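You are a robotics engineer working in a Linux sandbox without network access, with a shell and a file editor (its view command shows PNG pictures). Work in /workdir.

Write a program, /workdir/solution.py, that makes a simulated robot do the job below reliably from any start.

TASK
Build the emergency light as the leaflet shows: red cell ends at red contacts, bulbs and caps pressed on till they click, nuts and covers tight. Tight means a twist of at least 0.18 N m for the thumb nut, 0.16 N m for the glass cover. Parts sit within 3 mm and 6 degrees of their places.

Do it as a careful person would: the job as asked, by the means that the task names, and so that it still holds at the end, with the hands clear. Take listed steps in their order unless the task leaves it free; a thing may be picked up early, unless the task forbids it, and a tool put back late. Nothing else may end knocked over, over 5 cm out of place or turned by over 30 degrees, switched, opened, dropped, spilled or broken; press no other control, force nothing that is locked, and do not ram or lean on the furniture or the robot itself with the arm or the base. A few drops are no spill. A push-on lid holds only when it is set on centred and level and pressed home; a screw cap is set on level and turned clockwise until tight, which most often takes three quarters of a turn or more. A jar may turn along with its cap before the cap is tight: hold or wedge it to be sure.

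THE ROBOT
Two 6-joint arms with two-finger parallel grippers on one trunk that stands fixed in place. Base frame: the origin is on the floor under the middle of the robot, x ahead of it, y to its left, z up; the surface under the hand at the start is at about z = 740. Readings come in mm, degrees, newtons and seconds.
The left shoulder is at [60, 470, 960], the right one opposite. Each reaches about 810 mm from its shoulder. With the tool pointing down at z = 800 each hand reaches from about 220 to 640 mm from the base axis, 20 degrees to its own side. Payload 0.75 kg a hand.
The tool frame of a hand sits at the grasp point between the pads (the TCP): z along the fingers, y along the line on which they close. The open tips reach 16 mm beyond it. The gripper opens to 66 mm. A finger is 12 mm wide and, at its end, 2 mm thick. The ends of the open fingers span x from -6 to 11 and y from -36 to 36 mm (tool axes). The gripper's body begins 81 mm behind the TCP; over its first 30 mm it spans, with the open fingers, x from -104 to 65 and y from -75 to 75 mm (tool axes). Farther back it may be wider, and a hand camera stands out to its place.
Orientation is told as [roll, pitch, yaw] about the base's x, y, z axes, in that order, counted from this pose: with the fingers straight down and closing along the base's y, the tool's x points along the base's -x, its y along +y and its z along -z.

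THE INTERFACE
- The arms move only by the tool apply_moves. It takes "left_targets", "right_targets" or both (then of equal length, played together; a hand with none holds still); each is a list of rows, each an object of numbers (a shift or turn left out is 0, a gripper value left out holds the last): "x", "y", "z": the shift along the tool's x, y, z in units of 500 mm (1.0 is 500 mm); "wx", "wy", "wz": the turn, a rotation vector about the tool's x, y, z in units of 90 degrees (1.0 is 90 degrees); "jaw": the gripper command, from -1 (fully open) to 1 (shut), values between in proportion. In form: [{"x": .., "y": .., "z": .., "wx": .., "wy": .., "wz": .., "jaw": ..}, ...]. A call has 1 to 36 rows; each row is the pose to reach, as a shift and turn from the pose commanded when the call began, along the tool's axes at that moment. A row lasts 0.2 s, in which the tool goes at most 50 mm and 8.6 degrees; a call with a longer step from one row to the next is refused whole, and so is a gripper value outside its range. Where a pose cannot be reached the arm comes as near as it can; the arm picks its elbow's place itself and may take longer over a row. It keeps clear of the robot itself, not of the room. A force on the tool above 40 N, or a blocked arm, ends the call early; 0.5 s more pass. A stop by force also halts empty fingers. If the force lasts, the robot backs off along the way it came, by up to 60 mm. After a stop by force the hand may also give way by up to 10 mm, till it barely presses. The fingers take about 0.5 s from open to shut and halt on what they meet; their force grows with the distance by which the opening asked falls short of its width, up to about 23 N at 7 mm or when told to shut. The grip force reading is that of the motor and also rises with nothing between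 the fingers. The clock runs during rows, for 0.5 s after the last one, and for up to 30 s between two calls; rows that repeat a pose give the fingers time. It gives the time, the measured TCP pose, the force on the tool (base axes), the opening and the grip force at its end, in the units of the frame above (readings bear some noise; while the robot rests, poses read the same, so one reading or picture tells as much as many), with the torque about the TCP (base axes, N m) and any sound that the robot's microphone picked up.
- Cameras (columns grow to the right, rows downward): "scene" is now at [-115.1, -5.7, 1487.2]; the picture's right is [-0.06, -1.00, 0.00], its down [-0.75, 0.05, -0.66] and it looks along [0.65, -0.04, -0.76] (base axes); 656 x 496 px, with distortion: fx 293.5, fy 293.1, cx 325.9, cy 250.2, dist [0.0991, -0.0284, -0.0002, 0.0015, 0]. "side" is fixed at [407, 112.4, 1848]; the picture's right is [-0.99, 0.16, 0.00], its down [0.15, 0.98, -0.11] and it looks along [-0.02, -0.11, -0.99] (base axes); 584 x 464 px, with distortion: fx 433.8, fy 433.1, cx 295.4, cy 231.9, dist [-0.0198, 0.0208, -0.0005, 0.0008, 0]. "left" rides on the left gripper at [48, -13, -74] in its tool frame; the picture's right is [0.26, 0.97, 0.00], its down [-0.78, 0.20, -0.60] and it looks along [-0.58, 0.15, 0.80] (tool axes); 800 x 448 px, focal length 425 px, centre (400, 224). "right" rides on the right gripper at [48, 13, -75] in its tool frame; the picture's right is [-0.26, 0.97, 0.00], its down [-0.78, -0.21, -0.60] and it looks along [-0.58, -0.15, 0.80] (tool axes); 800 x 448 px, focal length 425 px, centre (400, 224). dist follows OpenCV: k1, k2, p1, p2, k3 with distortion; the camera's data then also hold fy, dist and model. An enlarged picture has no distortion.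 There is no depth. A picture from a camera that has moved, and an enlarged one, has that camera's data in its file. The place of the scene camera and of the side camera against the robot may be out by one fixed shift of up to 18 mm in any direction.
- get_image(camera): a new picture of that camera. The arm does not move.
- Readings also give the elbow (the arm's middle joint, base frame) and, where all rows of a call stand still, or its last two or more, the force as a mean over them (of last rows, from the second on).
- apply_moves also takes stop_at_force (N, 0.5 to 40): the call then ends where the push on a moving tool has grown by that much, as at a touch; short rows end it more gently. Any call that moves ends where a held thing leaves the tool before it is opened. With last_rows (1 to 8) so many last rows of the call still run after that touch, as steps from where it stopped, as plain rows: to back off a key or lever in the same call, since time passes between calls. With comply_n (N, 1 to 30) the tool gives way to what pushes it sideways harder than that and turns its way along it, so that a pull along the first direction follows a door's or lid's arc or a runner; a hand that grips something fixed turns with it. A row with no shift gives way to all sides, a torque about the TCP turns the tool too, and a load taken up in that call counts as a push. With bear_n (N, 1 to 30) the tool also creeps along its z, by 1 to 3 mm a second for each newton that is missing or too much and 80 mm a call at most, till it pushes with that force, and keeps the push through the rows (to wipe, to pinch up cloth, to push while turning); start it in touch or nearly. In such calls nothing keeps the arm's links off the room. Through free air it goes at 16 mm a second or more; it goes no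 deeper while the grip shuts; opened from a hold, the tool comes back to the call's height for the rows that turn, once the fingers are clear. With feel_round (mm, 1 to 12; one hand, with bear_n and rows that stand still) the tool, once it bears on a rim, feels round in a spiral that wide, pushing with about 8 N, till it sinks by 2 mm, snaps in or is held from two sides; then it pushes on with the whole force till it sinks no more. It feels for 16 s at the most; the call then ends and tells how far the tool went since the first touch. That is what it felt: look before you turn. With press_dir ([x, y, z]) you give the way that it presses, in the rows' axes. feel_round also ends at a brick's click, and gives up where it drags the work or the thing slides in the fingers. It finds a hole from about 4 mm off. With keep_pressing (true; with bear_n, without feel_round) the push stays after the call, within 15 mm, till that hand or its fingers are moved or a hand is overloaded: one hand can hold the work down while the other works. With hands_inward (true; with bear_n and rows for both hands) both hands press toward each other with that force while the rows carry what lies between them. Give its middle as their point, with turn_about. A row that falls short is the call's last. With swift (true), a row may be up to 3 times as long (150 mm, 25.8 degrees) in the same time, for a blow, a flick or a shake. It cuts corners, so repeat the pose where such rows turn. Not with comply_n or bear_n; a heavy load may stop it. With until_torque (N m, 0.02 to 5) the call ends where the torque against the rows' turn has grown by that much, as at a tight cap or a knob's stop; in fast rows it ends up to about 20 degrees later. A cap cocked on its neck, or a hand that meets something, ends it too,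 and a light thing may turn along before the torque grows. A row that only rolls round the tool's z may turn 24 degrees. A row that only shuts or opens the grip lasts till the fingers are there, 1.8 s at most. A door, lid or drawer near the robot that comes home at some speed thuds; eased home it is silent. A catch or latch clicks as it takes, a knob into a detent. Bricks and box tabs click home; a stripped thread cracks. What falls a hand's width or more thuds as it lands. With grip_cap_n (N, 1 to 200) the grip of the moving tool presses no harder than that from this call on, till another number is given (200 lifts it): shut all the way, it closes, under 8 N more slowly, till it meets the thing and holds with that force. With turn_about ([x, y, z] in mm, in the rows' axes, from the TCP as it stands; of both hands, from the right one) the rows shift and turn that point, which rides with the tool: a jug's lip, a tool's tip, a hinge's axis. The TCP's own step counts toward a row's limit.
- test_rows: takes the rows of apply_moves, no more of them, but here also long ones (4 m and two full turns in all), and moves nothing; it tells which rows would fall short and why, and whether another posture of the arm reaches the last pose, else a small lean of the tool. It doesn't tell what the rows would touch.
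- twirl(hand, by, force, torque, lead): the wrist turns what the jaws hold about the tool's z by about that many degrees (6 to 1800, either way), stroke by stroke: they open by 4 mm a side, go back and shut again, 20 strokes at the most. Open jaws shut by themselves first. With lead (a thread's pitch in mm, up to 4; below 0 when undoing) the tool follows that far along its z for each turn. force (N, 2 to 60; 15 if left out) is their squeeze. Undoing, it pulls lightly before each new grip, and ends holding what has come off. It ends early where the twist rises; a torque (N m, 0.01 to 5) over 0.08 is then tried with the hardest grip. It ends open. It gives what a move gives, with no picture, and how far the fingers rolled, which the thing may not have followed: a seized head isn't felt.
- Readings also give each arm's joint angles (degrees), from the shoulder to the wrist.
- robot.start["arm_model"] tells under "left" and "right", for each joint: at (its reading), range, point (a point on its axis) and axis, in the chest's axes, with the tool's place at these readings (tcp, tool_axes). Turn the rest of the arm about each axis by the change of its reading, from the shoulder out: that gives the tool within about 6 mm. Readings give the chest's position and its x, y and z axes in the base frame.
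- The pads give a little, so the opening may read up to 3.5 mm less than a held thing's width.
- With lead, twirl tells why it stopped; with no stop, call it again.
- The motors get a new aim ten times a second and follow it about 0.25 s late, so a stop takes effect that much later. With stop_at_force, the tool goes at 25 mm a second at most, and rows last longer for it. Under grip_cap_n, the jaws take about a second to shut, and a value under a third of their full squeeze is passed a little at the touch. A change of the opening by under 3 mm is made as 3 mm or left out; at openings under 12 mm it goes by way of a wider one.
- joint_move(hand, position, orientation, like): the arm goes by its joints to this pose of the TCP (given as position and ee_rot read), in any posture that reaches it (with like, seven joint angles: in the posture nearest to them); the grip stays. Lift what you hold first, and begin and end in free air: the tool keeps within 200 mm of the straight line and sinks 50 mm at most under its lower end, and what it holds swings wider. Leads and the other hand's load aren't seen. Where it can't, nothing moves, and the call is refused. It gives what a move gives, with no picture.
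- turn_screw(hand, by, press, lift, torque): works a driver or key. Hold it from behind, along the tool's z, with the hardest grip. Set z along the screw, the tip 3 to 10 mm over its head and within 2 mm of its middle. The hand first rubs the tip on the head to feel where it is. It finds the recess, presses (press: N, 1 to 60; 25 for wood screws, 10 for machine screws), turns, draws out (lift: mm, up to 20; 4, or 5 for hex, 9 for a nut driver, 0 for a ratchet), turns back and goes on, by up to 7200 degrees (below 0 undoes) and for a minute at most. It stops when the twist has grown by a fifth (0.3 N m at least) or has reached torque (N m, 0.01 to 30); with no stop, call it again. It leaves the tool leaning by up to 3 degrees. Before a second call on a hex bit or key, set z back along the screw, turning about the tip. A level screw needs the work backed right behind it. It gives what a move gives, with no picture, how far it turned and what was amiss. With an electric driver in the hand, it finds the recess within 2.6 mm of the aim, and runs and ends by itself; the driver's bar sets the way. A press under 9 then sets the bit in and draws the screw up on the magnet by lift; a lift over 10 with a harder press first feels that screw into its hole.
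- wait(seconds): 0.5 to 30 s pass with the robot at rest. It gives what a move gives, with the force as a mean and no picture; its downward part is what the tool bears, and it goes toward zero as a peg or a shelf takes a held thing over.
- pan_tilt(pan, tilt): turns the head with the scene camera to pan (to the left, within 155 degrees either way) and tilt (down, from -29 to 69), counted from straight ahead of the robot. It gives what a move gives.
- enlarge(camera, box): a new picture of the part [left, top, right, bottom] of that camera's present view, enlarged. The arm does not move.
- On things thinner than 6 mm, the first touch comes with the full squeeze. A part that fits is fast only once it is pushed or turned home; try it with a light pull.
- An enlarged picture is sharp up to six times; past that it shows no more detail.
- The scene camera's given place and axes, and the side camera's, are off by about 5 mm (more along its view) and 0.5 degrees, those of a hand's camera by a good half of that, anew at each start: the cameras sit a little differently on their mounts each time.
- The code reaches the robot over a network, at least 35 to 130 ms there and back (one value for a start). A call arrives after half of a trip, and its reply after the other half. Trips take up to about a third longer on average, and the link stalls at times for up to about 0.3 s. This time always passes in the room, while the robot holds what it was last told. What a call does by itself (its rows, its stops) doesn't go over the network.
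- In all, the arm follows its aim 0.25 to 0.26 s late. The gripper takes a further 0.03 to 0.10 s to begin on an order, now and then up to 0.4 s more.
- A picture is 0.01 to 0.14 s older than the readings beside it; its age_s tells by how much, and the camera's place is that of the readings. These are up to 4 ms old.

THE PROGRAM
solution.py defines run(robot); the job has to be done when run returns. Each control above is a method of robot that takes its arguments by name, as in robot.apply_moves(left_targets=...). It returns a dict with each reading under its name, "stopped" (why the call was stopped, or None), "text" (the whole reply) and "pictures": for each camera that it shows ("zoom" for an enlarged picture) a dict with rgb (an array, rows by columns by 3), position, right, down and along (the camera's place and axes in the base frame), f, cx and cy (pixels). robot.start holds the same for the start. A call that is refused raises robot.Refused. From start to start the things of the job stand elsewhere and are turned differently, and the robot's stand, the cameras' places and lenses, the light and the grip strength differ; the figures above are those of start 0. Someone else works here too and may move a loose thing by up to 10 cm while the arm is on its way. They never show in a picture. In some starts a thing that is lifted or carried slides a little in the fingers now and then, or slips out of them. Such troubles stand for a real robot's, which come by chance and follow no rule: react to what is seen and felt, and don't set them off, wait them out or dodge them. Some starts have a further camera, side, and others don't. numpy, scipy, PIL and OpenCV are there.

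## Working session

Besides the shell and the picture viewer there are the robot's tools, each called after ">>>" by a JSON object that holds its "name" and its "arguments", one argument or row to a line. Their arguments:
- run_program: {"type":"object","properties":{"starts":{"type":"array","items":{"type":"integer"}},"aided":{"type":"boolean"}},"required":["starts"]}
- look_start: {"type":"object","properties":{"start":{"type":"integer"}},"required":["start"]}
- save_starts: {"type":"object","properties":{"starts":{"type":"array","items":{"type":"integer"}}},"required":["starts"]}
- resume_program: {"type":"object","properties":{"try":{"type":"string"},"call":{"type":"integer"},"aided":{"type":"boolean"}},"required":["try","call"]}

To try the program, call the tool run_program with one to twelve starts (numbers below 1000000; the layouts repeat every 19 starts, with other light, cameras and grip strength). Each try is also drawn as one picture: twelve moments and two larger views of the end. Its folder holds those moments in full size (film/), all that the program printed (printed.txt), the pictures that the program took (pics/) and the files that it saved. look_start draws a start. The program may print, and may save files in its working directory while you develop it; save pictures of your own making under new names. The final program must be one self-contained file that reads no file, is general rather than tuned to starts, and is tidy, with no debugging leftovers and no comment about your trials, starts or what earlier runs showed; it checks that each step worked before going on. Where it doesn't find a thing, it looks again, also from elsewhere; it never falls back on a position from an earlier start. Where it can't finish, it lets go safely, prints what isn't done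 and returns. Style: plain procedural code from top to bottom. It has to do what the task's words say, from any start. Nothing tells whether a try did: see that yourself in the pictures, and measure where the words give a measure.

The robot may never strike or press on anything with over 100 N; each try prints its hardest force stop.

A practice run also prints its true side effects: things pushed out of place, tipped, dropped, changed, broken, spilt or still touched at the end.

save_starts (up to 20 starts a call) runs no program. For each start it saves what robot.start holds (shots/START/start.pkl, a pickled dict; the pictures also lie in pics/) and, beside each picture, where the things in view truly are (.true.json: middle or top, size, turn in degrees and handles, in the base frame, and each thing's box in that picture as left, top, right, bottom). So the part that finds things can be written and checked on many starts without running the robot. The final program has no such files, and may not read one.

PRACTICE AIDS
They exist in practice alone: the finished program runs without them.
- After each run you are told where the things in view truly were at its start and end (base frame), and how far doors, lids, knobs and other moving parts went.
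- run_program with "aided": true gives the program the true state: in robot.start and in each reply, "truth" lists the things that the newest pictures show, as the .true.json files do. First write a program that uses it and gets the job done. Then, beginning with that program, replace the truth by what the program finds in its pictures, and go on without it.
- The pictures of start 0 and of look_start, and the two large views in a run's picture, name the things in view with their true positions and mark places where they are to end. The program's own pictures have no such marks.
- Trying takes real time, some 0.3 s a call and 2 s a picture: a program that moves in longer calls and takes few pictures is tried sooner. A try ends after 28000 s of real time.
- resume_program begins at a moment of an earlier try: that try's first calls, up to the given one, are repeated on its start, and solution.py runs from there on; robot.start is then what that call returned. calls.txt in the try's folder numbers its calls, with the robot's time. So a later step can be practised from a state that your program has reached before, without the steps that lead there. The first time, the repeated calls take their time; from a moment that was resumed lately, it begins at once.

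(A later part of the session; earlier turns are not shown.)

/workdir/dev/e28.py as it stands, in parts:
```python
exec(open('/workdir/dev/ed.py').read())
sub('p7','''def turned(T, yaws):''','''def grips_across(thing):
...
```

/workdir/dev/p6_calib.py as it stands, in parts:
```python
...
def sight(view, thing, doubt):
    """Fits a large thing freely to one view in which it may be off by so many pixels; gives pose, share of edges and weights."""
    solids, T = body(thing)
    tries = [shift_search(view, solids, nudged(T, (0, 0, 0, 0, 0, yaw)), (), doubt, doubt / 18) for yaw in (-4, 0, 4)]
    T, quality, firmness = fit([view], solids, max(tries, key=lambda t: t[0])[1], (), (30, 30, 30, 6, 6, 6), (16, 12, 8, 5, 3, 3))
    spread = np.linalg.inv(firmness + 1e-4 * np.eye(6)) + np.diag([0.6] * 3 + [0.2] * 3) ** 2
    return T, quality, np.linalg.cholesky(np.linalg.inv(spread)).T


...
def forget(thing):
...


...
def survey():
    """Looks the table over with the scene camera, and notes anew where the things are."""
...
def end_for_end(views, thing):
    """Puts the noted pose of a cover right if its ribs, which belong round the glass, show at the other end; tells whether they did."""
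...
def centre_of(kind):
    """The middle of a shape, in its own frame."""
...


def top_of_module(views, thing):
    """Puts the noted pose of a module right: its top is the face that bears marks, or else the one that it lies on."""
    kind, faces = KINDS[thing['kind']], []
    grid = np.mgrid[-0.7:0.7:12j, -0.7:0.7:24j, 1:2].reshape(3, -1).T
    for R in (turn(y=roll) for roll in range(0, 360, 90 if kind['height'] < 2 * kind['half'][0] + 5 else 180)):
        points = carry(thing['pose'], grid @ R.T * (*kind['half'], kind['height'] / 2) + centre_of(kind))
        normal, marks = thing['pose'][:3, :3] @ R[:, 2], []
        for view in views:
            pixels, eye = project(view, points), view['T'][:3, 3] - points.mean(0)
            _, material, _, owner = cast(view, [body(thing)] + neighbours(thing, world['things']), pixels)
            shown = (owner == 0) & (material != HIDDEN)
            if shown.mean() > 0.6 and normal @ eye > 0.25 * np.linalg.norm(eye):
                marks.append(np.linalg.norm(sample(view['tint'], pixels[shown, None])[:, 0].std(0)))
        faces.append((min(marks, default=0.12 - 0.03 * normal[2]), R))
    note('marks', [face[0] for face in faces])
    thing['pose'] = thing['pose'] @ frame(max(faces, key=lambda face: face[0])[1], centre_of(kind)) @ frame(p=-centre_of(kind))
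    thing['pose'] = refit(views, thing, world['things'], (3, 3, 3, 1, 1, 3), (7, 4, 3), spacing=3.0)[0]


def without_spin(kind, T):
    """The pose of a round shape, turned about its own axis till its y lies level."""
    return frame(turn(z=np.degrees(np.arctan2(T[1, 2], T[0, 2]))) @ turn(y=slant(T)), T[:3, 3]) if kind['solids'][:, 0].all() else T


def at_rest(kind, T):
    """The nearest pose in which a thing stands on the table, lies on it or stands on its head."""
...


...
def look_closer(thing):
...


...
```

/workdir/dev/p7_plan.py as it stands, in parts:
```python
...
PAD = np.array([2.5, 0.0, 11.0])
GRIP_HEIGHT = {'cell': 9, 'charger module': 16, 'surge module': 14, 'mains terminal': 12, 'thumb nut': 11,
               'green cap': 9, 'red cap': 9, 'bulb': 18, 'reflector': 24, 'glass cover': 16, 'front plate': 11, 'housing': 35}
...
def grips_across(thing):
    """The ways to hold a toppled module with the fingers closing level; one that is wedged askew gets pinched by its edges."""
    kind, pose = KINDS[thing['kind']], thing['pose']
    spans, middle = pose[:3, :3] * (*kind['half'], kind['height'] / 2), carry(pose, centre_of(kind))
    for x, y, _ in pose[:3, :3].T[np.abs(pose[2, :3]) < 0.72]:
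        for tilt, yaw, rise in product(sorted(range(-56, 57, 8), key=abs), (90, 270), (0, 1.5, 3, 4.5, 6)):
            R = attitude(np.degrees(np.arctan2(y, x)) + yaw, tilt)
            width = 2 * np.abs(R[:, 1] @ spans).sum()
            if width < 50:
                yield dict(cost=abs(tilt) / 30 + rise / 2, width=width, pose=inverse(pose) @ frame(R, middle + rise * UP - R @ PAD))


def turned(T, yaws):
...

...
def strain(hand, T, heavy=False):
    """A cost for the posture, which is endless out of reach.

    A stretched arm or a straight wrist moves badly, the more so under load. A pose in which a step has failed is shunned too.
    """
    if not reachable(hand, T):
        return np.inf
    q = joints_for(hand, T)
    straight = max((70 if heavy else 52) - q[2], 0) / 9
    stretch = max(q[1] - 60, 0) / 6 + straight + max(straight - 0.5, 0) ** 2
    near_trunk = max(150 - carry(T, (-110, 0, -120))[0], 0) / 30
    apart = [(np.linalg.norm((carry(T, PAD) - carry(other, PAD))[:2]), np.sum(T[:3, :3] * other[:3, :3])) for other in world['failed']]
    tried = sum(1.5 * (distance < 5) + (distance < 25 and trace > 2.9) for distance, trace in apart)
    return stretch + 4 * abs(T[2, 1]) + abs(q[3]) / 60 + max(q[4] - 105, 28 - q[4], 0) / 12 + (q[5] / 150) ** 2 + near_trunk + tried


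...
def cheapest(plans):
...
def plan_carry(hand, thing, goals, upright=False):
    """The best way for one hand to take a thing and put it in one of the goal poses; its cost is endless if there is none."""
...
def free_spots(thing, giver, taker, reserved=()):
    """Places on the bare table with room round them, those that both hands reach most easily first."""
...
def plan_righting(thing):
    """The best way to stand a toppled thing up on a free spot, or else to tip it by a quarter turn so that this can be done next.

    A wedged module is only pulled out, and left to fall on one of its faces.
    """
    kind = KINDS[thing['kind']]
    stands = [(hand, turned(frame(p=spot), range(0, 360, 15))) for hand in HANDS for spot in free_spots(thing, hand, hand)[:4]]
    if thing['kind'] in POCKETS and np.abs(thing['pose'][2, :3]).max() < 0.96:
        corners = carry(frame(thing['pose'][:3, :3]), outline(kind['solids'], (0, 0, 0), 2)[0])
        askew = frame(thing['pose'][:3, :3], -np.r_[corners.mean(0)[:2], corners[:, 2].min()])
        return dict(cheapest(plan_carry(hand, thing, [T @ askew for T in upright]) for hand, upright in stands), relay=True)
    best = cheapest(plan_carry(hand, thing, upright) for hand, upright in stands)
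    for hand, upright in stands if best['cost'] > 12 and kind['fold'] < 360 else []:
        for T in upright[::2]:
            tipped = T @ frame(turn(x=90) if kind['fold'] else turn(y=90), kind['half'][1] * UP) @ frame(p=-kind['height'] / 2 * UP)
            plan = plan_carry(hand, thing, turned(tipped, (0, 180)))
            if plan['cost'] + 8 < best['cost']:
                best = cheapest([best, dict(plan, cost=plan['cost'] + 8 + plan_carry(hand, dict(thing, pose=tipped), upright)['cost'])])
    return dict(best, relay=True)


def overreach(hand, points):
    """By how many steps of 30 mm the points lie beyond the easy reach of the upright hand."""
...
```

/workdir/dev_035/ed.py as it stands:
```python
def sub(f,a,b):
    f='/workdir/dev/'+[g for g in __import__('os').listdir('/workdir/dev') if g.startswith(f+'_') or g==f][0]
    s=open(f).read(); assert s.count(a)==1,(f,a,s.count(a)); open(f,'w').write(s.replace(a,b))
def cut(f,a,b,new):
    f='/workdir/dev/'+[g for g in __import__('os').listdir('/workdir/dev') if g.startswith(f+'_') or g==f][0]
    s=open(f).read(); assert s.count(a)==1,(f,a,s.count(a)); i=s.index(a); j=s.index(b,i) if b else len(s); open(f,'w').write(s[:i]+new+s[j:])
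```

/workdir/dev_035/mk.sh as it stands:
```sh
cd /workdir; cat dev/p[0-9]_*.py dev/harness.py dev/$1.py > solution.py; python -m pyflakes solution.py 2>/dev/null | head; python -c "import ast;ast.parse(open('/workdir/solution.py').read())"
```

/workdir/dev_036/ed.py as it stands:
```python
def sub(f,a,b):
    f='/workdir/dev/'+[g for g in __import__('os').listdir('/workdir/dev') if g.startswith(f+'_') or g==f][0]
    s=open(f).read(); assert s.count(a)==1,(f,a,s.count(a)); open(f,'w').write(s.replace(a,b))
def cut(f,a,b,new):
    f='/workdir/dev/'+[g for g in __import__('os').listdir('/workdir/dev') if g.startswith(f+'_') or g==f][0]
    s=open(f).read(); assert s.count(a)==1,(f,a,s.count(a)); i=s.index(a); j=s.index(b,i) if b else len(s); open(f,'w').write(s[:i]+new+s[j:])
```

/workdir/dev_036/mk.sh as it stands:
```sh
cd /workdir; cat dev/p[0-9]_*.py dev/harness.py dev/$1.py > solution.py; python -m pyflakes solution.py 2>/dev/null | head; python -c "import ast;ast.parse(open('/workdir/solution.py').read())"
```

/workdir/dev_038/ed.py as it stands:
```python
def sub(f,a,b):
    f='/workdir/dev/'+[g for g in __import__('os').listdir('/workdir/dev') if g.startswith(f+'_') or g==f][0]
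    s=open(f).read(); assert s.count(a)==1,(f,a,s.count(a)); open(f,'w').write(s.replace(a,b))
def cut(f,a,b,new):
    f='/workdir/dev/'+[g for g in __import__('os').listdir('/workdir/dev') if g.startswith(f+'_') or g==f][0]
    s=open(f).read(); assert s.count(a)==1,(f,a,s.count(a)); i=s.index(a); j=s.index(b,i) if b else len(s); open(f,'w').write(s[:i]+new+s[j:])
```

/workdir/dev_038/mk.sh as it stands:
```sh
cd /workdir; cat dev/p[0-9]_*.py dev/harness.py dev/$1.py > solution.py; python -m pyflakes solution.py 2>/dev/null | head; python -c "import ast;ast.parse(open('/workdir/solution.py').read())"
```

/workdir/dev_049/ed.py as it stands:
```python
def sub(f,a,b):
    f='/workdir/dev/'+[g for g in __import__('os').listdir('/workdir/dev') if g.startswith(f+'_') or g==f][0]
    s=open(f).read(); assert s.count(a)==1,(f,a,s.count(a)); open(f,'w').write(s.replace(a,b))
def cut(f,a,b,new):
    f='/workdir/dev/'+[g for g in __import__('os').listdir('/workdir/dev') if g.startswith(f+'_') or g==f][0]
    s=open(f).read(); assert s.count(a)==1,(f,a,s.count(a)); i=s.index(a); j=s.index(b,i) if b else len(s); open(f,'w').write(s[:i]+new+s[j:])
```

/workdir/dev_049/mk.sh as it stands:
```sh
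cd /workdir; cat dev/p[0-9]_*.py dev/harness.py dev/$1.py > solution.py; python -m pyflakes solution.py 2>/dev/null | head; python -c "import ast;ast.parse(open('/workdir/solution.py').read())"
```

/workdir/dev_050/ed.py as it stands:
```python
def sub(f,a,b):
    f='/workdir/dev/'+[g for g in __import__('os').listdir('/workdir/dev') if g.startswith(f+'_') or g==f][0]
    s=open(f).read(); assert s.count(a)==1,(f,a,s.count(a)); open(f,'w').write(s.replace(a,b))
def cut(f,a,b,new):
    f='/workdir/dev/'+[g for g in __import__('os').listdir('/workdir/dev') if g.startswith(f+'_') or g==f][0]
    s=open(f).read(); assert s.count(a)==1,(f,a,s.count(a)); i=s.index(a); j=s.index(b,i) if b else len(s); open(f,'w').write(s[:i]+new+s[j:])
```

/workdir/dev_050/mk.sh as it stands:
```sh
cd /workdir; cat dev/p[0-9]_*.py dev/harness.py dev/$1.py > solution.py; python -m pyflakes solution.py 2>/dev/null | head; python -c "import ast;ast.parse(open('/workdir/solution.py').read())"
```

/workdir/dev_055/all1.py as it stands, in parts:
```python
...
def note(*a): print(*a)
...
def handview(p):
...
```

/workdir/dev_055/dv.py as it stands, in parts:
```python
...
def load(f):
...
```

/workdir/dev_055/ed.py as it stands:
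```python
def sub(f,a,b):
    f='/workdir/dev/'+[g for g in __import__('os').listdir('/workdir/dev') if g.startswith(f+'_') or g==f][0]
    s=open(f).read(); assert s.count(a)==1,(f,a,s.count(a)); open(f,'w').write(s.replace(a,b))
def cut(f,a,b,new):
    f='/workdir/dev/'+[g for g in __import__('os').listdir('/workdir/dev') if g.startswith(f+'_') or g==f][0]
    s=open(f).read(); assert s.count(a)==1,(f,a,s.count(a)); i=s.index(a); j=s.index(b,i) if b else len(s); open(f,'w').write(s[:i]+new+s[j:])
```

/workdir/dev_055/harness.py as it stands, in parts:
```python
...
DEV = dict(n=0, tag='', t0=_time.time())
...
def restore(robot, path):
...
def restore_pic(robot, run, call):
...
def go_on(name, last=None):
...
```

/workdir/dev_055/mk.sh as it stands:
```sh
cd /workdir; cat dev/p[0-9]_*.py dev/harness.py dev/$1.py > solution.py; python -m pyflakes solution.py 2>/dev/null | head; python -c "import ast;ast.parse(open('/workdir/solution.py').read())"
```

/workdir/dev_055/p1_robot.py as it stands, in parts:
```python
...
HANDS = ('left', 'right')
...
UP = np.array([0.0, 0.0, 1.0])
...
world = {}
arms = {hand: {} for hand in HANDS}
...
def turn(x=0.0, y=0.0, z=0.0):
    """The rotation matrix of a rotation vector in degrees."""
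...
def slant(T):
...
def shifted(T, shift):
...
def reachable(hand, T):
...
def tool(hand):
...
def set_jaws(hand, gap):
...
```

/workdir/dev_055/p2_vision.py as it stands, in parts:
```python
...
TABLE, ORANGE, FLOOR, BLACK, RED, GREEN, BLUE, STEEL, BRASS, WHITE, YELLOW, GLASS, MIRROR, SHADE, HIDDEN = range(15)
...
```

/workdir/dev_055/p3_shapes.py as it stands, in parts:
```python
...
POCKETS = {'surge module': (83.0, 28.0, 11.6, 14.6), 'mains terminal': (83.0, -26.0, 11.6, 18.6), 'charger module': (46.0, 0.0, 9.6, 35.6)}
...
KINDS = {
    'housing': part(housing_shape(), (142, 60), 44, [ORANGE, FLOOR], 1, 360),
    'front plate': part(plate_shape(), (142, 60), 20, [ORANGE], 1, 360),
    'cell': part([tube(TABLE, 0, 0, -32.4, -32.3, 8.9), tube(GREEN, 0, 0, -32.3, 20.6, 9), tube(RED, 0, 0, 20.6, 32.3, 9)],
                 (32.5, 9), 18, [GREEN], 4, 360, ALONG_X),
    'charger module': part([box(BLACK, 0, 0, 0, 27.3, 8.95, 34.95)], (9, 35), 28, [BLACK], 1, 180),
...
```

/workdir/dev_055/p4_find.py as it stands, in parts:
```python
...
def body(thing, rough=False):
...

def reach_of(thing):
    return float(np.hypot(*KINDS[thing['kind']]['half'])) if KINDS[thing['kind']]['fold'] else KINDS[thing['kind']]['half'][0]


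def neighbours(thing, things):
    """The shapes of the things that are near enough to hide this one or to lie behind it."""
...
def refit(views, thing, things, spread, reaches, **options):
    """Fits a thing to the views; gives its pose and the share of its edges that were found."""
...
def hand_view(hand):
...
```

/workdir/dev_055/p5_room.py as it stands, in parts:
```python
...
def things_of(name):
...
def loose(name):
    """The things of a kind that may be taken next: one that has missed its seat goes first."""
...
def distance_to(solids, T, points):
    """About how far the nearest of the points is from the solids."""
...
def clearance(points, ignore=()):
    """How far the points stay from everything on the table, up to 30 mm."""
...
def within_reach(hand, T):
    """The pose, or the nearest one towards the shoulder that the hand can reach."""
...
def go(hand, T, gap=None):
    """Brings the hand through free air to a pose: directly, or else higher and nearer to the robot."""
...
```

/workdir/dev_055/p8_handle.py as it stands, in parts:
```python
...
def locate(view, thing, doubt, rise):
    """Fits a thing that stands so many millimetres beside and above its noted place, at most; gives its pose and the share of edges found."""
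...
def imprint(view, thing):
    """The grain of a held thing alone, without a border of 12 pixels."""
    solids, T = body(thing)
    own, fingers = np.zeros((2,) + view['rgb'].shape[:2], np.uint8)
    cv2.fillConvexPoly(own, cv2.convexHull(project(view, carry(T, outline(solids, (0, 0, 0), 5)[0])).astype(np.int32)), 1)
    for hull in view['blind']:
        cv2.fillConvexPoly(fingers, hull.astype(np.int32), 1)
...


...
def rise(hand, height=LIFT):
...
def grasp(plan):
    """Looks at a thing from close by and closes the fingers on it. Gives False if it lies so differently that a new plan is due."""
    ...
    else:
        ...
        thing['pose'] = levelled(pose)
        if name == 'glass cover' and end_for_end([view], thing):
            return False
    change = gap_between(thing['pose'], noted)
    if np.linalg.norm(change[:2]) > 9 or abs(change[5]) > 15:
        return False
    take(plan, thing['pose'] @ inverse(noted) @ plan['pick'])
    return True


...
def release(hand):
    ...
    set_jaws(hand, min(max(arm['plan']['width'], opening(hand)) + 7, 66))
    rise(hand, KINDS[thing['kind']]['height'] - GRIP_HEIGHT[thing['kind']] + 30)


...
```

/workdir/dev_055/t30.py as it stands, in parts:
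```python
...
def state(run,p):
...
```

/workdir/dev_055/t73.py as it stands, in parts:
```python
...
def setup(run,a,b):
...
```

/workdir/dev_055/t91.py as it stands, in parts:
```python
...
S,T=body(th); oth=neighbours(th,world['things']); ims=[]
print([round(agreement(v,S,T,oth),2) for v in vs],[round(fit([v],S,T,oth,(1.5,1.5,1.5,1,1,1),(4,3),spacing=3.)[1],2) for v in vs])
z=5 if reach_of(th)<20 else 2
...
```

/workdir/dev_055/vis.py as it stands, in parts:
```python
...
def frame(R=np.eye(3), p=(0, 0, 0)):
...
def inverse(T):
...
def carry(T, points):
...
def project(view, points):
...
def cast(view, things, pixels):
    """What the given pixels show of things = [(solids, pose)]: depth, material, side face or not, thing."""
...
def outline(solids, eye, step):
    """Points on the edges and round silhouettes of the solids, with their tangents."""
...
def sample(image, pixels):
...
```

```bash
cd /workdir; export OMP_NUM_THREADS=1; cat > dev/e29.py <<'E'
exec(open('/workdir/dev/ed.py').read())
cut('p6','def top_of_module','def without_spin','''def marks_on(views, thing, roll=0):
    """How strongly a module's top is marked, or the face so many degrees round from it; a hidden face gets a middling value."""
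    kind, R, marks = KINDS[thing['kind']], turn(y=roll), []
    face = np.mgrid[-0.7:0.7:12j, -0.7:0.7:24j, 1:2].reshape(3, -1).T @ R.T * (*kind['half'], kind['height'] / 2)
    points, normal = carry(thing['pose'], face + centre_of(kind)), thing['pose'][:3, :3] @ R[:, 2]
    for view in views:
        pixels, eye = project(view, points), view['T'][:3, 3] - points.mean(0)
        _, material, _, owner = cast(view, [body(thing)] + neighbours(thing, world['things']), pixels)
        shown = (owner == 0) & (material != HIDDEN)
        if shown.mean() > 0.6 and normal @ eye > 0.25 * np.linalg.norm(eye):
            marks.append(np.linalg.norm(sample(view['tint'], pixels[shown, None])[:, 0].std(0)))
    return min(marks, default=0.13 - 0.02 * normal[2])


def top_up(views, thing):
    """The pose of a module that puts its top on the face which bears marks, or else on the one that it lies on."""
    kind = KINDS[thing['kind']]
    roll = max(range(0, 360, 90 if kind['height'] < 2 * kind['half'][0] + 5 else 180), key=lambda roll: marks_on(views, thing, roll))
    rolled = dict(thing, pose=thing['pose'] @ frame(turn(y=roll), centre_of(kind)) @ frame(p=-centre_of(kind)))
    return refit(views, rolled, world['things'], (3, 3, 3, 1, 1, 3), (7, 4, 3), spacing=3.0)[0]


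''')
sub('p6',"        top_of_module(views, thing)\n","        thing['pose'] = top_up(views, thing)\n")
sub('p4','''def reach_of(''','''def rim_points(thing):
    solids, T = body(thing)
    return carry(T, outline(solids, (0, 0, 0), 3)[0])


def reach_of(''')
sub('p7',"""        corners = carry(frame(thing['pose'][:3, :3]), outline(kind['solids'], (0, 0, 0), 2)[0])
        askew = frame(thing['pose'][:3, :3], -np.r_[corners.mean(0)[:2], corners[:, 2].min()])
""","""        askew = shifted(thing['pose'], -np.r_[rim_points(thing).mean(0)[:2], rim_points(thing)[:, 2].min()])
""")
sub('p8',"""    solids, T = body(thing)
    own, fingers""","""    own, fingers""")
sub('p8',"project(view, carry(T, outline(solids, (0, 0, 0), 5)[0]))","project(view, rim_points(thing))")
sub('p8',"rise(hand, KINDS[thing['kind']]['height'] - GRIP_HEIGHT[thing['kind']] + 30)","rise(hand, max(rim_points(thing)[:, 2].max() - carry(tool(hand), PAD)[2], 0) + 30)")
E
python dev/e29.py; cat > dev/t93.py <<'E'
exec(open("/workdir/dev/t30.py").read().rsplit("\nif __name__",1)[0])
import re,collections
O=collections.defaultdict(list)
for f in sorted(glob.glob('/workdir/runs/05[05]_*/notes.txt')+glob.glob('/workdir/runs/049_*/notes.txt')):
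    run=f.split('/')[-2]
    for l in open(f):
        m=re.match(r'(\d+) t\d+ hover (surge module|mains terminal|charger module) ([\d.]+)',l)
        if m and float(m.group(3))>.6:
            p=load(f'/workdir/runs/{run}/p{int(m.group(1)):04d}.pkl'); state(run,p); world['things']=p['things']; v=handview(p); th=things_of(m.group(2))[0]
            th['pose']=locate(v,th,18,4)[0]
            O[m.group(2),'top'].append(marks_on([v],th))
            O[m.group(2),'side']+=[x for x in (marks_on([v],th,90),marks_on([v],th,270)) if abs(x-.13)>.002]
for k in O: print(k,np.sort(O[k]))
E
python dev/t93.py
```

```text
('surge module', 'top') [0.26 0.28 0.28 0.28 0.28 0.29 0.29 0.29 0.29 0.29 0.29 0.29 0.3  0.31 0.31 0.31 0.31 0.32 0.32 0.32 0.32 0.32 0.32 0.32 0.32 0.32 0.32 0.32 0.33 0.33 0.33 0.33 0.33 0.33 0.34 0.34 0.34 0.34 0.35
 0.35 0.35 0.35 0.35 0.36 0.37 0.38]
('surge module', 'side') [0.05 0.06 0.06 0.07 0.07 0.08 0.08]
('mains terminal', 'top') [0.33 0.38 0.38 0.39 0.4  0.4  0.41 0.41 0.42 0.42 0.42 0.42 0.42 0.42 0.43 0.43 0.44 0.45 0.45 0.45 0.45 0.46 0.46 0.46 0.46 0.46 0.46 0.46 0.46 0.47 0.47 0.47 0.47 0.47 0.48 0.49 0.49 0.49 0.5
 0.5  0.51 0.51 0.51 0.53]
('mains terminal', 'side') [0.03]
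('charger module', 'top') [0.49 0.5  0.52 0.52 0.53 0.53 0.54 0.54 0.54 0.54 0.54 0.55 0.55 0.55 0.55 0.55 0.56 0.56 0.56 0.57 0.57 0.57 0.57 0.57 0.57 0.58 0.58 0.58 0.58 0.58 0.58 0.59 0.6  0.61 0.61 0.61 0.62 0.62 0.62
 0.63 0.63]
('charger module', 'side') [0.07 0.07]
```

```bash
cd /workdir; export OMP_NUM_THREADS=1; python - <<'E'
exec(open('/workdir/dev/ed.py').read())
sub('p6',"default=0.13 - 0.02 * normal[2]","default=0.17 - 0.02 * normal[2]")
sub('p8',"""        if name == 'glass cover' and end_for_end([view], thing):
            return False
""","""        if name == 'glass cover' and end_for_end([view], thing):
            return False
        if name in POCKETS and slant(pose) < 9 and marks_on([view], thing) < 0.13:
            look_closer(thing)
            return False
""")
E
cat > dev/r1.py <<'E'
def run(robot):
    restore_pic(robot, '055_start82', 256)
    go_on('charger module', 'charger module')
E
sh dev/mk.sh r1
```

```text
(no output)
```

>>> {"name": "resume_program", "arguments": {
  "try": "055_start82",
  "call": 256
}}

```text
start 82: the program ran to its end; ended at 888 s after 145 calls; force stops 0; side effects: none; picture: runs/058_start82/film.png
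truly, at the start (base frame, mm): emergency light housing middle [516.0, 120.0, 770.0], turned -89.0 degrees; battery cell middle [560.0, 437.0, 754.0], turned -9.0 degrees; battery cell middle [741.0, 378.0, 749.0], turned -79.0 degrees; battery cell middle [547.0, 354.0, 754.0], turned -9.0 degrees; battery cell middle [631.0, 295.0, 749.0], turned 100.0 degrees; charger module middle [423.0, 375.0, 754.0], turned 21.0 degrees; mains terminal middle [301.0, 533.0, 749.0], turned -155.0 degrees; surge module middle [552.0, 573.0, 752.0], turned -119.0 degrees; front plate middle [334.0, 134.0, 765.0], turned -86.0 degrees; spot reflector middle [545.0, -233.0, 757.0], turned 93.0 degrees; spot reflector middle [438.0, -292.0, 757.0], turned 148.0 degrees; thumb nut middle [479.0, 325.0, 752.0], turned -108.0 degrees; spot bulb middle [350.0, -53.0, 753.0], turned 176.0 degrees; glass cover middle [599.0, -128.0, 760.0], turned -175.0 degrees; thumb nut middle [365.0, 387.0, 752.0], turned -111.0 degrees; spot bulb middle [466.0, -135.0, 753.0], turned 14.0 degrees
truly, at the end (base frame, mm): emergency light housing middle [482.0, 143.0, 770.0], turned -95.0 degrees; battery cell middle [490.0, 229.0, 761.0], turned -5.0 degrees; battery cell middle [481.0, 131.0, 761.0], turned 176.0 degrees; battery cell middle [484.0, 163.0, 761.0], turned -5.0 degrees; battery cell middle [486.0, 197.0, 761.0], turned 175.0 degrees; charger module middle [506.0, 237.0, 776.0], turned 85.0 degrees; mains terminal middle [449.0, 63.0, 761.0], turned -95.0 degrees; surge module middle [502.0, 59.0, 764.0], turned -95.0 degrees; front plate middle [334.0, 134.0, 765.0], turned -86.0 degrees; spot reflector middle [545.0, -233.0, 757.0], turned 93.0 degrees; spot reflector middle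 [438.0, -292.0, 757.0], turned 148.0 degrees; thumb nut middle [479.0, 325.0, 752.0], turned -108.0 degrees; spot bulb middle [350.0, -53.0, 753.0], turned 176.0 degrees; glass cover middle [599.0, -128.0, 760.0], turned -175.0 degrees; thumb nut middle [365.0, 387.0, 752.0], turned -111.0 degrees; spot bulb middle [466.0, -135.0, 753.0], turned 14.0 degrees
Trying again: something has slipped out of the left hand.
Trying again: the hands find no way to bring a charger module to its place.
Trying again: the hands find no way to bring a charger module to its place.
Trying again: the hands find no way to bring a charger module to its place.
Trying again: the hands find no way to bring a charger module to its place.
Trying again: the hands find no way to bring a charger module to its place.
Trying again: the hands find no way to bring a charger module to its place.
Stopped the hands find no way to bring a charger module to its place
```

```bash
cd /workdir; grep -v " survey \| work " runs/058_start82/notes.txt | cut -c1-200
```

```text
256 t378 CHECKPOINT charger
270 t402 rounds (21.85 0.81) (21.79 0.81)
270 t402 examined charger module [541.6 215.8 770.0] 0.81 [504.2 224.1 782.3] 129.56
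270 t402 ===== charger module left relay 2.65 129.56 [504.2 224.1] [461.0 450.5] [2.9 30.2 107.2 3.3 44.0 -2.4]
272 t438 hover charger module 0.96 [-0.0 0.7 0.2 -0.0 -0.1 0.2]
277 t444 closed 31.00 33.27 [1.0 0.1 0.5 0.2 -0.1 -0.0] 28.30
278 t446 TROUBLE something has slipped out of the left hand
296 t479 rounds (13.47 0.52) (19.29 0.78)
296 t479 examined charger module [546.4 237.9 770.0] 0.78 [507.5 222.9 779.5] 100.99
296 t479 TROUBLE the hands find no way to bring a charger module to its place
313 t541 rounds (14.09 0.47) (20.19 0.75)
313 t541 examined charger module [546.4 237.9 770.0] 0.75 [509.7 249.1 772.0] 71.47
313 t541 TROUBLE the hands find no way to bring a charger module to its place
330 t604 rounds (16.06 0.56) (25.07 0.77)
330 t604 examined charger module [546.4 237.9 770.0] 0.77 [509.5 249.7 774.5] 78.78
330 t604 TROUBLE the hands find no way to bring a charger module to its place
349 t668 rounds (23.82 0.74) (25.64 0.73)
349 t668 examined charger module [546.4 237.9 770.0] 0.73 [509.5 250.0 774.2] 78.10
349 t668 TROUBLE the hands find no way to bring a charger module to its place
368 t732 rounds (19.06 0.55) (28.10 0.73)
368 t732 examined charger module [546.4 237.9 770.0] 0.73 [509.7 250.4 774.8] 79.42
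368 t732 TROUBLE the hands find no way to bring a charger module to its place
383 t791 rounds (14.36 0.56) (17.25 0.74)
383 t791 examined charger module [546.4 237.9 770.0] 0.74 [507.6 223.3 779.6] 99.71
383 t791 TROUBLE the hands find no way to bring a charger module to its place
399 t852 rounds (13.24 0.55) (15.80 0.71)
399 t852 examined charger module [546.4 237.9 770.0] 0.71 [507.5 223.7 779.0] 92.63
399 t852 TROUBLE the hands find no way to bring a charger module to its place
401 t888 END
```

```bash
cd /workdir; grep -n "CHECKPOINT surge\|TROUBLE" runs/055_start8[46-9]/notes.txt | cut -c1-120; cat > dev/r1.py <<'E'
def topple(name, roll_by, pitch_by, height):
    thing = loose(name)[0]
    plan = cheapest(plan_carry(hand, thing, turned(frame(p=spot), range(0, 360, 15))) for hand in HANDS for spot in free_spots(thing, hand, hand)[:2])
    hand = plan['hand']; grasp(plan); rise(hand)
    T = shifted(plan['goal'], height * UP) @ frame(turn(y=roll_by) @ turn(x=pitch_by)) @ inverse(arms[hand]['grip'])
    go(hand, within_reach(hand, T)); arms[hand]['held'] = None; set_jaws(hand, 66); rise(hand); forget(thing); hand_view(hand)
    note('TRUTH', [(np.array(t['centre']), t['tilt']) for t in DEV['truth'] if name in t['name']])
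def run(robot):
    restore(robot, '/workdir/runs/055_start84/state_surge.pkl')
    topple('charger module', 45, 0, 60); survey()
    topple('surge module', 0, 50, 60); 
    topple('mains terminal', 55, 0, 70)
    go_on('surge module', 'charger module')
E
sh dev/mk.sh r1
```

```text
runs/055_start84/notes.txt:105:160 t273 CHECKPOINT surge
runs/055_start84/notes.txt:194:384 t647 TROUBLE the thumb nut has turned in the fingers
runs/055_start86/notes.txt:110:186 t314 CHECKPOINT surge
runs/055_start87/notes.txt:98:148 t284 CHECKPOINT surge
runs/055_start88/notes.txt:99:148 t252 CHECKPOINT surge
runs/055_start89/notes.txt:95:147 t256 CHECKPOINT surge
```

>>> {"name": "resume_program", "arguments": {
  "try": "055_start84",
  "call": 160,
  "aided": true
}}

```text
start 84: the program ran to its end; ended at 876 s after 182 calls; force stops 0; side effects: none; picture: runs/059_start84/film.png
truly, at the start (base frame, mm): emergency light housing middle [464.0, -24.0, 770.0], turned -94.0 degrees; battery cell middle [510.0, 416.0, 749.0], turned -20.0 degrees; battery cell middle [580.0, 340.0, 749.0], turned -28.0 degrees; battery cell middle [637.0, 232.0, 749.0], turned 108.0 degrees; battery cell middle [428.0, 224.0, 754.0], turned 1.0 degrees; charger module middle [311.0, 425.0, 754.0], turned -29.0 degrees; mains terminal middle [519.0, 176.0, 749.0], turned 86.0 degrees; surge module middle [358.0, 220.0, 752.0], turned 65.0 degrees; front plate middle [265.0, 0.0, 765.0], turned -90.0 degrees; spot reflector middle [544.0, -260.0, 757.0], turned 77.0 degrees; spot reflector middle [372.0, -226.0, 757.0], turned -20.0 degrees; thumb nut middle [370.0, 154.0, 752.0], turned -72.0 degrees; spot bulb middle [298.0, -232.0, 753.0], turned -111.0 degrees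; glass cover middle [458.0, -226.0, 760.0], turned -129.0 degrees; thumb nut middle [307.0, 242.0, 752.0], turned -130.0 degrees; spot bulb middle [332.0, -360.0, 753.0], turned -9.0 degrees
truly, at the end (base frame, mm): emergency light housing middle [418.0, 22.0, 770.0], turned -108.0 degrees; battery cell middle [425.0, 40.0, 761.0], turned -18.0 degrees; battery cell middle [446.0, 103.0, 761.0], turned -18.0 degrees; battery cell middle [414.0, 9.0, 761.0], turned 162.0 degrees; battery cell middle [434.0, 72.0, 761.0], turned 162.0 degrees; charger module middle [426.0, 520.0, 749.0], turned 91.0 degrees; mains terminal middle [511.0, 256.0, 751.0], turned -122.0 degrees; surge module middle [419.0, -66.0, 764.0], turned -108.0 degrees; front plate middle [265.0, 0.0, 765.0], turned -90.0 degrees; spot reflector middle [544.0, -260.0, 757.0], turned 77.0 degrees; spot reflector middle [372.0, -226.0, 757.0], turned -20.0 degrees; thumb nut middle [370.0, 154.0, 752.0], turned -72.0 degrees; spot bulb middle [298.0, -232.0, 753.0], turned -111.0 degrees; glass cover middle [458.0, -226.0, 760.0], turned -129.0 degrees; thumb nut middle [307.0, 242.0, 752.0], turned -130.0 degrees; spot bulb middle [332.0, -360.0, 753.0], turned -9.0 degrees
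Trying again: the hands find no way to bring a mains terminal to its place.
Trying again: the hands find no way to bring a mains terminal to its place.
Trying again: the hands find no way to bring a mains terminal to its place.
Trying again: the hands find no way to bring a mains terminal to its place.
Trying again: the hands find no way to bring a mains terminal to its place.
Trying again: the hands find no way to bring a mains terminal to its place.
Trying again: the hands find no way to bring a mains terminal to its place.
Stopped the hands find no way to bring a mains terminal to its place
```

```bash
cd /workdir; grep -v " survey \| work \|route" runs/059_start84/notes.txt | cut -c1-170
```

```text
163 t279 hover charger module 0.73 [-2.5 -0.3 0.5 0.0 0.0 0.2]
166 t282 closed 17.00 18 [-0.5 0.1 0.7 -0.1 -0.1 -0.1] 29.90
171 t290 TRUTH (([426.0 520.0 749.0] 90))
177 t303 hover surge module 0.95 [-2.0 -0.1 1.8 0.0 -0.0 1.1]
180 t307 closed 20.70 22 [-0.8 -0.9 -0.9 -0.1 -0.3 0.3] 29.70
186 t314 TRUTH (([302.0 323.0 752.0] 0))
189 t321 hover mains terminal 0.90 [-2.7 0.5 1.0 0.0 0.0 1.9]
192 t324 closed 20.70 22 [0.2 -1.2 1.3 -0.1 -0.2 0.0] 30.00
197 t332 TRUTH (([511.0 256.0 751.0] 90))
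201 t335 ===== surge module left  6.55 24.00 [306.9 323.1] [421.4 -66.6] [62.3 63.0 43.5 -21.9 57.9 -128.3]
203 t344 hover surge module 0.93 [-2.2 -0.4 2.1 -0.0 0.0 -0.6]
207 t349 closed 20.70 22 [0.1 -0.1 -0.6 -0.1 -0.0 -0.1] 30.00
209 t350 in hand 0.93 [0.8 -0.2 0.6 0.0 -0.3 -0.1] 20.70 4 0.00 0
216 t360 in 0 [0.6 1.8 6.6 0.3 -0.1 -0.2] [0.5 -0.6 1.0 -0.0 -0.3 -0.2] [-11.1 20.2 7.4]
225 t380 touch right 0.24 [-0.7 0.9 -0.1 0.0 0.1 0.1] [-0.5 0.7 8.2]
235 t404 rounds (21.09 0.54) (21.22 0.55)
235 t404 examined mains terminal [507.0 250.8 770.0] 0.55 [514.6 257.3 762.5] 179.94
235 t404 TROUBLE the hands find no way to bring a mains terminal to its place
250 t464 rounds (26.28 0.54) (26.46 0.54)
250 t464 examined mains terminal [508.0 249.8 770.0] 0.54 [514.2 254.7 760.1] 179.89
250 t464 TROUBLE the hands find no way to bring a mains terminal to its place
265 t525 rounds (26.26 0.53) (26.31 0.54)
265 t525 examined mains terminal [508.0 249.8 770.0] 0.54 [514.7 257.1 762.5] 179.89
265 t525 TROUBLE the hands find no way to bring a mains terminal to its place
282 t594 rounds (32.16 0.57) (32.23 0.57)
282 t594 examined mains terminal [507.0 250.8 770.0] 0.57 [513.1 256.6 761.4] 179.81
282 t594 TROUBLE the hands find no way to bring a mains terminal to its place
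299 t663 rounds (32.60 0.58) (32.60 0.58)
299 t663 examined mains terminal [508.0 249.8 770.0] 0.58 [514.2 257.0 762.0] 179.67
299 t663 TROUBLE the hands find no way to bring a mains terminal to its place
312 t720 rounds (21.07 0.54) (21.23 0.55)
312 t720 examined mains terminal [508.0 249.8 770.0] 0.55 [514.6 257.4 762.7] 179.83
312 t720 TROUBLE the hands find no way to bring a mains terminal to its place
325 t779 rounds (21.65 0.56) (21.72 0.56)
325 t779 examined mains terminal [508.0 249.8 770.0] 0.56 [514.0 257.1 762.3] 179.88
325 t779 TROUBLE the hands find no way to bring a mains terminal to its place
340 t840 rounds (25.96 0.53) (25.96 0.53)
340 t840 examined mains terminal [508.0 249.8 770.0] 0.53 [514.7 257.0 762.4] 179.99
340 t840 TROUBLE the hands find no way to bring a mains terminal to its place
342 t876 END
```

```bash
cd /workdir; export OMP_NUM_THREADS=1; cp runs/055_start84/state_*.pkl runs/059_start84/ 2>/dev/null; sed -i 's/^print(\[round(agree/if name in POCKETS: print([[round(float(marks_on([v],th,r)),2) for v in vs] for r in (0,90,180,270)])\nprint([round(agree/' dev/t91.py; python dev/t91.py 059_start84 229 235 'mains terminal' 507,250,770
```

```text
Traceback (most recent call last):
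  File "/workdir/dev/t91.py", line 5, in <module>
    state(run,ps[0]); world['things']=ps[-1]['things']; vs=[dict(handview(p),plain=.6) for p in ps]
    ~~~~~^^^^^^^^^^^
  File "<string>", line 3, in state
IndexError: list index out of range
```

```bash
cd /workdir; export OMP_NUM_THREADS=1; sed -i 's/^    n,w,a=pickle.load(open(f"\/workdir\/runs\/{run}\/state_{p\[.tag.\].split()\[0\]}.pkl",.rb.)); world.update(w); return w/    n,w,a=pickle.load(open(f"\/workdir\/runs\/{run}\/state_{(p["tag"] or "surge").split()[0]}.pkl","rb")); world.update(w); return w/' dev/t30.py; sed -n 2,3p dev/t30.py; python dev/t91.py 059_start84 229 235 'mains terminal' 507,250,770
```

```text
def state(run,p):
    n,w,a=pickle.load(open(f"/workdir/runs/{run}/state_{(p["tag"] or "surge").split()[0]}.pkl","rb")); world.update(w); return w
rounds (np.float64(21.212154981962808), np.float64(0.5462055530334882)) (np.float64(21.15415923687041), np.float64(0.5445178159523306))
0.5462055530334882 [[ -0.53  -0.85  -0.   514.64]
 [ -0.85   0.53  -0.   257.25]
 [  0.     0.    -1.   762.54]
 [  0.     0.     0.     1.  ]] 31.175416469573975
[[0.19, 0.19, 0.19, 0.19], [0.17, 0.17, 0.17, 0.17], [0.06, 0.01, 0.01, 0.01], [0.17, 0.19, 0.06, 0.17]]
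[np.float64(0.3), np.float64(0.47), np.float64(0.8), np.float64(0.45)] [0.36, 0.54, 0.84, 0.49]
```

View /workdir/v.png

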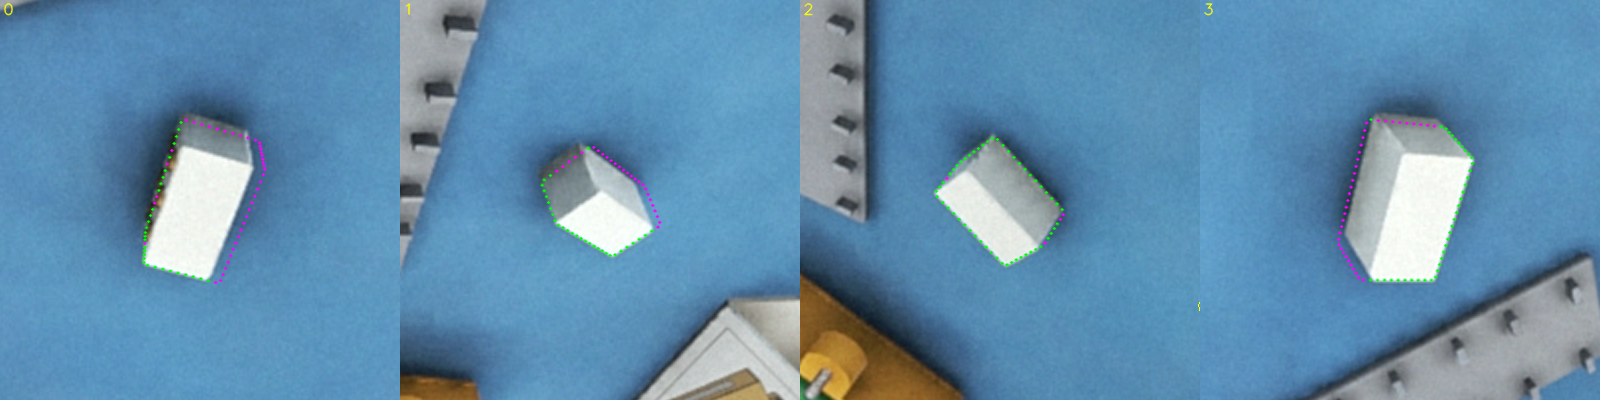

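```bash
cd /workdir; export OMP_NUM_THREADS=1; python - <<'E'
exec(open('/workdir/dev/ed.py').read())
cut('p6','def top_up','def without_spin','''def top_up(views, thing):
    """The pose of a module that suits its outline and puts its top on the face which bears marks, or else on a hidden one."""
    centre, fits = centre_of(KINDS[thing['kind']]), []
    for roll in range(0, 360, 90):
        rolled = dict(thing, pose=thing['pose'] @ frame(turn(y=roll), centre) @ frame(p=-centre))
        rolled['pose'], quality = refit(views, rolled, world['things'], (3, 3, 3, 1, 1, 3), (7, 4, 3), spacing=3.0)
        fits.append((min(marks_on(views, rolled), 0.25) + 0.3 * quality, rolled['pose']))
        note('roll', roll, marks_on(views, rolled), quality, slant(rolled['pose']))
    return max(fits, key=lambda found: found[0])[1]


''')
cut('p6','def marks_on','    for view in views:\n        pixels, eye = project(view, points), view','''def marks_on(views, thing):
    """How strongly the top of a module is marked; a hidden top gets a middling value."""
    kind, marks = KINDS[thing['kind']], []
    points = carry(thing['pose'], np.mgrid[-0.7:0.7:12j, -0.7:0.7:24j, 1:2].reshape(3, -1).T * (*kind['half'], kind['height']))
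''')
sub('p6',"normal @ eye > 0.25","thing['pose'][:3, 2] @ eye > 0.25")
sub('p6',"default=0.17 - 0.02 * normal[2]","default=0.17")
E
sed -i '/^if name in POCKETS: print/d' dev/t91.py; python dev/t91.py 059_start84 229 235 'mains terminal' 507,250,770;python dev/t91.py 055_start82 258 264 'charger module' 541,215,770
```

```text
rounds (np.float64(21.212154981962808), np.float64(0.5462055530334882)) (np.float64(21.15415923687041), np.float64(0.5445178159523306))
roll 0 0.036587305 0.6032064128256514 89.83927844930027
roll 90 0.17 0.569364161849711 179.9289451881248
roll 180 0.17 0.9184782608695652 90.3684064968879
roll 270 0.009601696 0.30448717948717946 0.20155144278991935
0.5462055530334882 [[ -0.    -0.85  -0.53 518.68]
 [ -0.01   0.53  -0.85 263.66]
 [  1.     0.    -0.01 752.08]
 [  0.     0.     0.     1.  ]] 29.474177598953247
[np.float64(0.66), np.float64(0.85), np.float64(0.89), np.float64(0.94)] [0.74, 0.93, 0.92, 0.96]
rounds (np.float64(21.67146694334894), np.float64(0.8066016340506367)) (np.float64(21.673926048734238), np.float64(0.8067194382652824))
roll 0 0.04659633 0.9556135770234987 50.7228605696216
roll 90 0.17 0.4166666666666667 140.67090374279158
roll 180 0.17 0.9548693586698337 129.2791320941614
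roll 270 0.19505115 0.4272300469483568 39.23918209327951
0.8067194382652824 [[ -0.07  -1.    -0.07 503.94]
 [ -0.63   0.09  -0.77 224.28]
 [  0.77  -0.01  -0.63 782.4 ]
 [  0.     0.     0.     1.  ]] 32.17902588844299
[np.float64(0.9), np.float64(0.76), np.float64(0.76), np.float64(0.83)] [0.98, 0.92, 0.86, 0.91]
```

```bash
cd /workdir; export OMP_NUM_THREADS=1; python - <<'E'
exec(open('/workdir/dev/ed.py').read())
sub('p7',"for tilt, yaw, rise in product(sorted(range(-56, 57, 8), key=abs), (90, 270), (0, 1.5, 3, 4.5, 6)):","for tilt, yaw, back in product((0, -15, 15, -30, 30, -40, 40, -45, 45, -50, 50), (90, 270), (0, 2, 4, 7)):")
sub('p7',"cost=abs(tilt) / 30 + rise / 2, width=width, pose=inverse(pose) @ frame(R, middle + rise * UP - R @ PAD))","cost=abs(tilt) / 30 + back / 2, width=width, pose=inverse(pose) @ frame(R, middle - R @ (PAD + back * UP)))")
E
cat > dev/t94.py <<'E'
exec(open("/workdir/dev/t73.py").read().rsplit("\nif __name__",1)[0])
setup('050_start81',538,544); rng=np.random.default_rng(1)
base=[t for t in world['things'] if t['kind'] not in POCKETS]
for name in sys.argv[2:]:
  for lab,B in (('xdown',turn(y=90)),('ydown',turn(x=90)),('inv',turn(y=180))):
    out=[]
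    while len(out)<int(sys.argv[1]):
        k=KINDS[name]; R=turn(z=rng.uniform(0,360))@B; p=np.array((rng.uniform(250,540),rng.uniform(-100,550),750))
        th=dict(kind=name,pose=at_rest(k,frame(R,p)),astray=True,examined=True)
        world['things']=base
        if clearance(np.array([p+(0,0,5)]))<0 or min(distance_to(*body(o),p[None]) for o in base)<k['half'][1]+15: continue
        world['things']=base+[th]; t=time.time(); pl=plan_righting(th)
        out.append('%.0f%s(%.0fs)'%(pl['cost'],'L' if pl['cost']<np.inf and slant(pl['goal'])>9 else '',time.time()-t))
    print(name,lab,' '.join(out),flush=True)
E
(timeout 550 python dev/t94.py 3 'mains terminal' > /tmp/a.txt 2>&1 &  timeout 550 python dev/t94.py 3 'charger module' > /tmp/b.txt 2>&1; wait); cat /tmp/a.txt /tmp/b.txt
```

```text
mains terminal xdown 19L(106s) 19L(91s) 18L(143s)
mains terminal ydown 6(12s) 13L(132s) 6(17s)
charger module xdown 19L(80s) 17L(135s) 17L(107s)
charger module ydown 5(18s) 3(18s) 3(13s)
```

```bash
cd /workdir; export OMP_NUM_THREADS=1; python - <<'E'
exec(open('/workdir/dev/ed.py').read())
sub('p7',"    if not reachable(hand, T):\n        return np.inf","    if T[2, 2] > -0.45 or not reachable(hand, T):\n        return np.inf")
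cut('p7',"    for hand, upright in stands if best['cost'] > 12","    return dict(best, relay=True)\n\n\ndef overreach","""    for hand, upright in stands if best['cost'] > 12 and kind['fold'] < 360 else []:
        for T in upright[::2]:
            tipped = T @ frame(turn(x=90) if kind['fold'] else turn(y=90), kind['half'][1] * UP) @ frame(p=-kind['height'] / 2 * UP)
            plan = plan_carry(hand, thing, turned(tipped, (0, 180)))
            if plan['cost'] + 11 < best['cost']:
                best = cheapest([best, dict(plan, cost=plan['cost'] + 8 + plan_carry(hand, dict(thing, pose=tipped), upright)['cost'])])
        if best['cost'] < 21:
            break
""")
E
(timeout 550 python dev/t94.py 3 'mains terminal' 'surge module' > /tmp/a.txt 2>&1 &  timeout 550 python dev/t94.py 3 'charger module' > /tmp/b.txt 2>&1; wait); cat /tmp/a.txt /tmp/b.txt
```

```text
mains terminal xdown 21L(36s) 19L(35s) 18L(62s)
mains terminal ydown 6(7s) 13L(22s) 6(8s)
mains terminal inv 19L(12s) 19L(16s) 20L(21s)
surge module xdown 6(6s) 19L(16s) 6(6s)
surge module ydown 18L(23s) 5(6s) 7(6s)
surge module inv 21L(9s) inf(7s) 18L(10s)
charger module xdown 19L(18s) 17L(40s) 18L(7s)
charger module ydown 5(6s) 3(5s) 3(4s)
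charger module inv 17L(9s) 20L(6s) 20L(8s)
```

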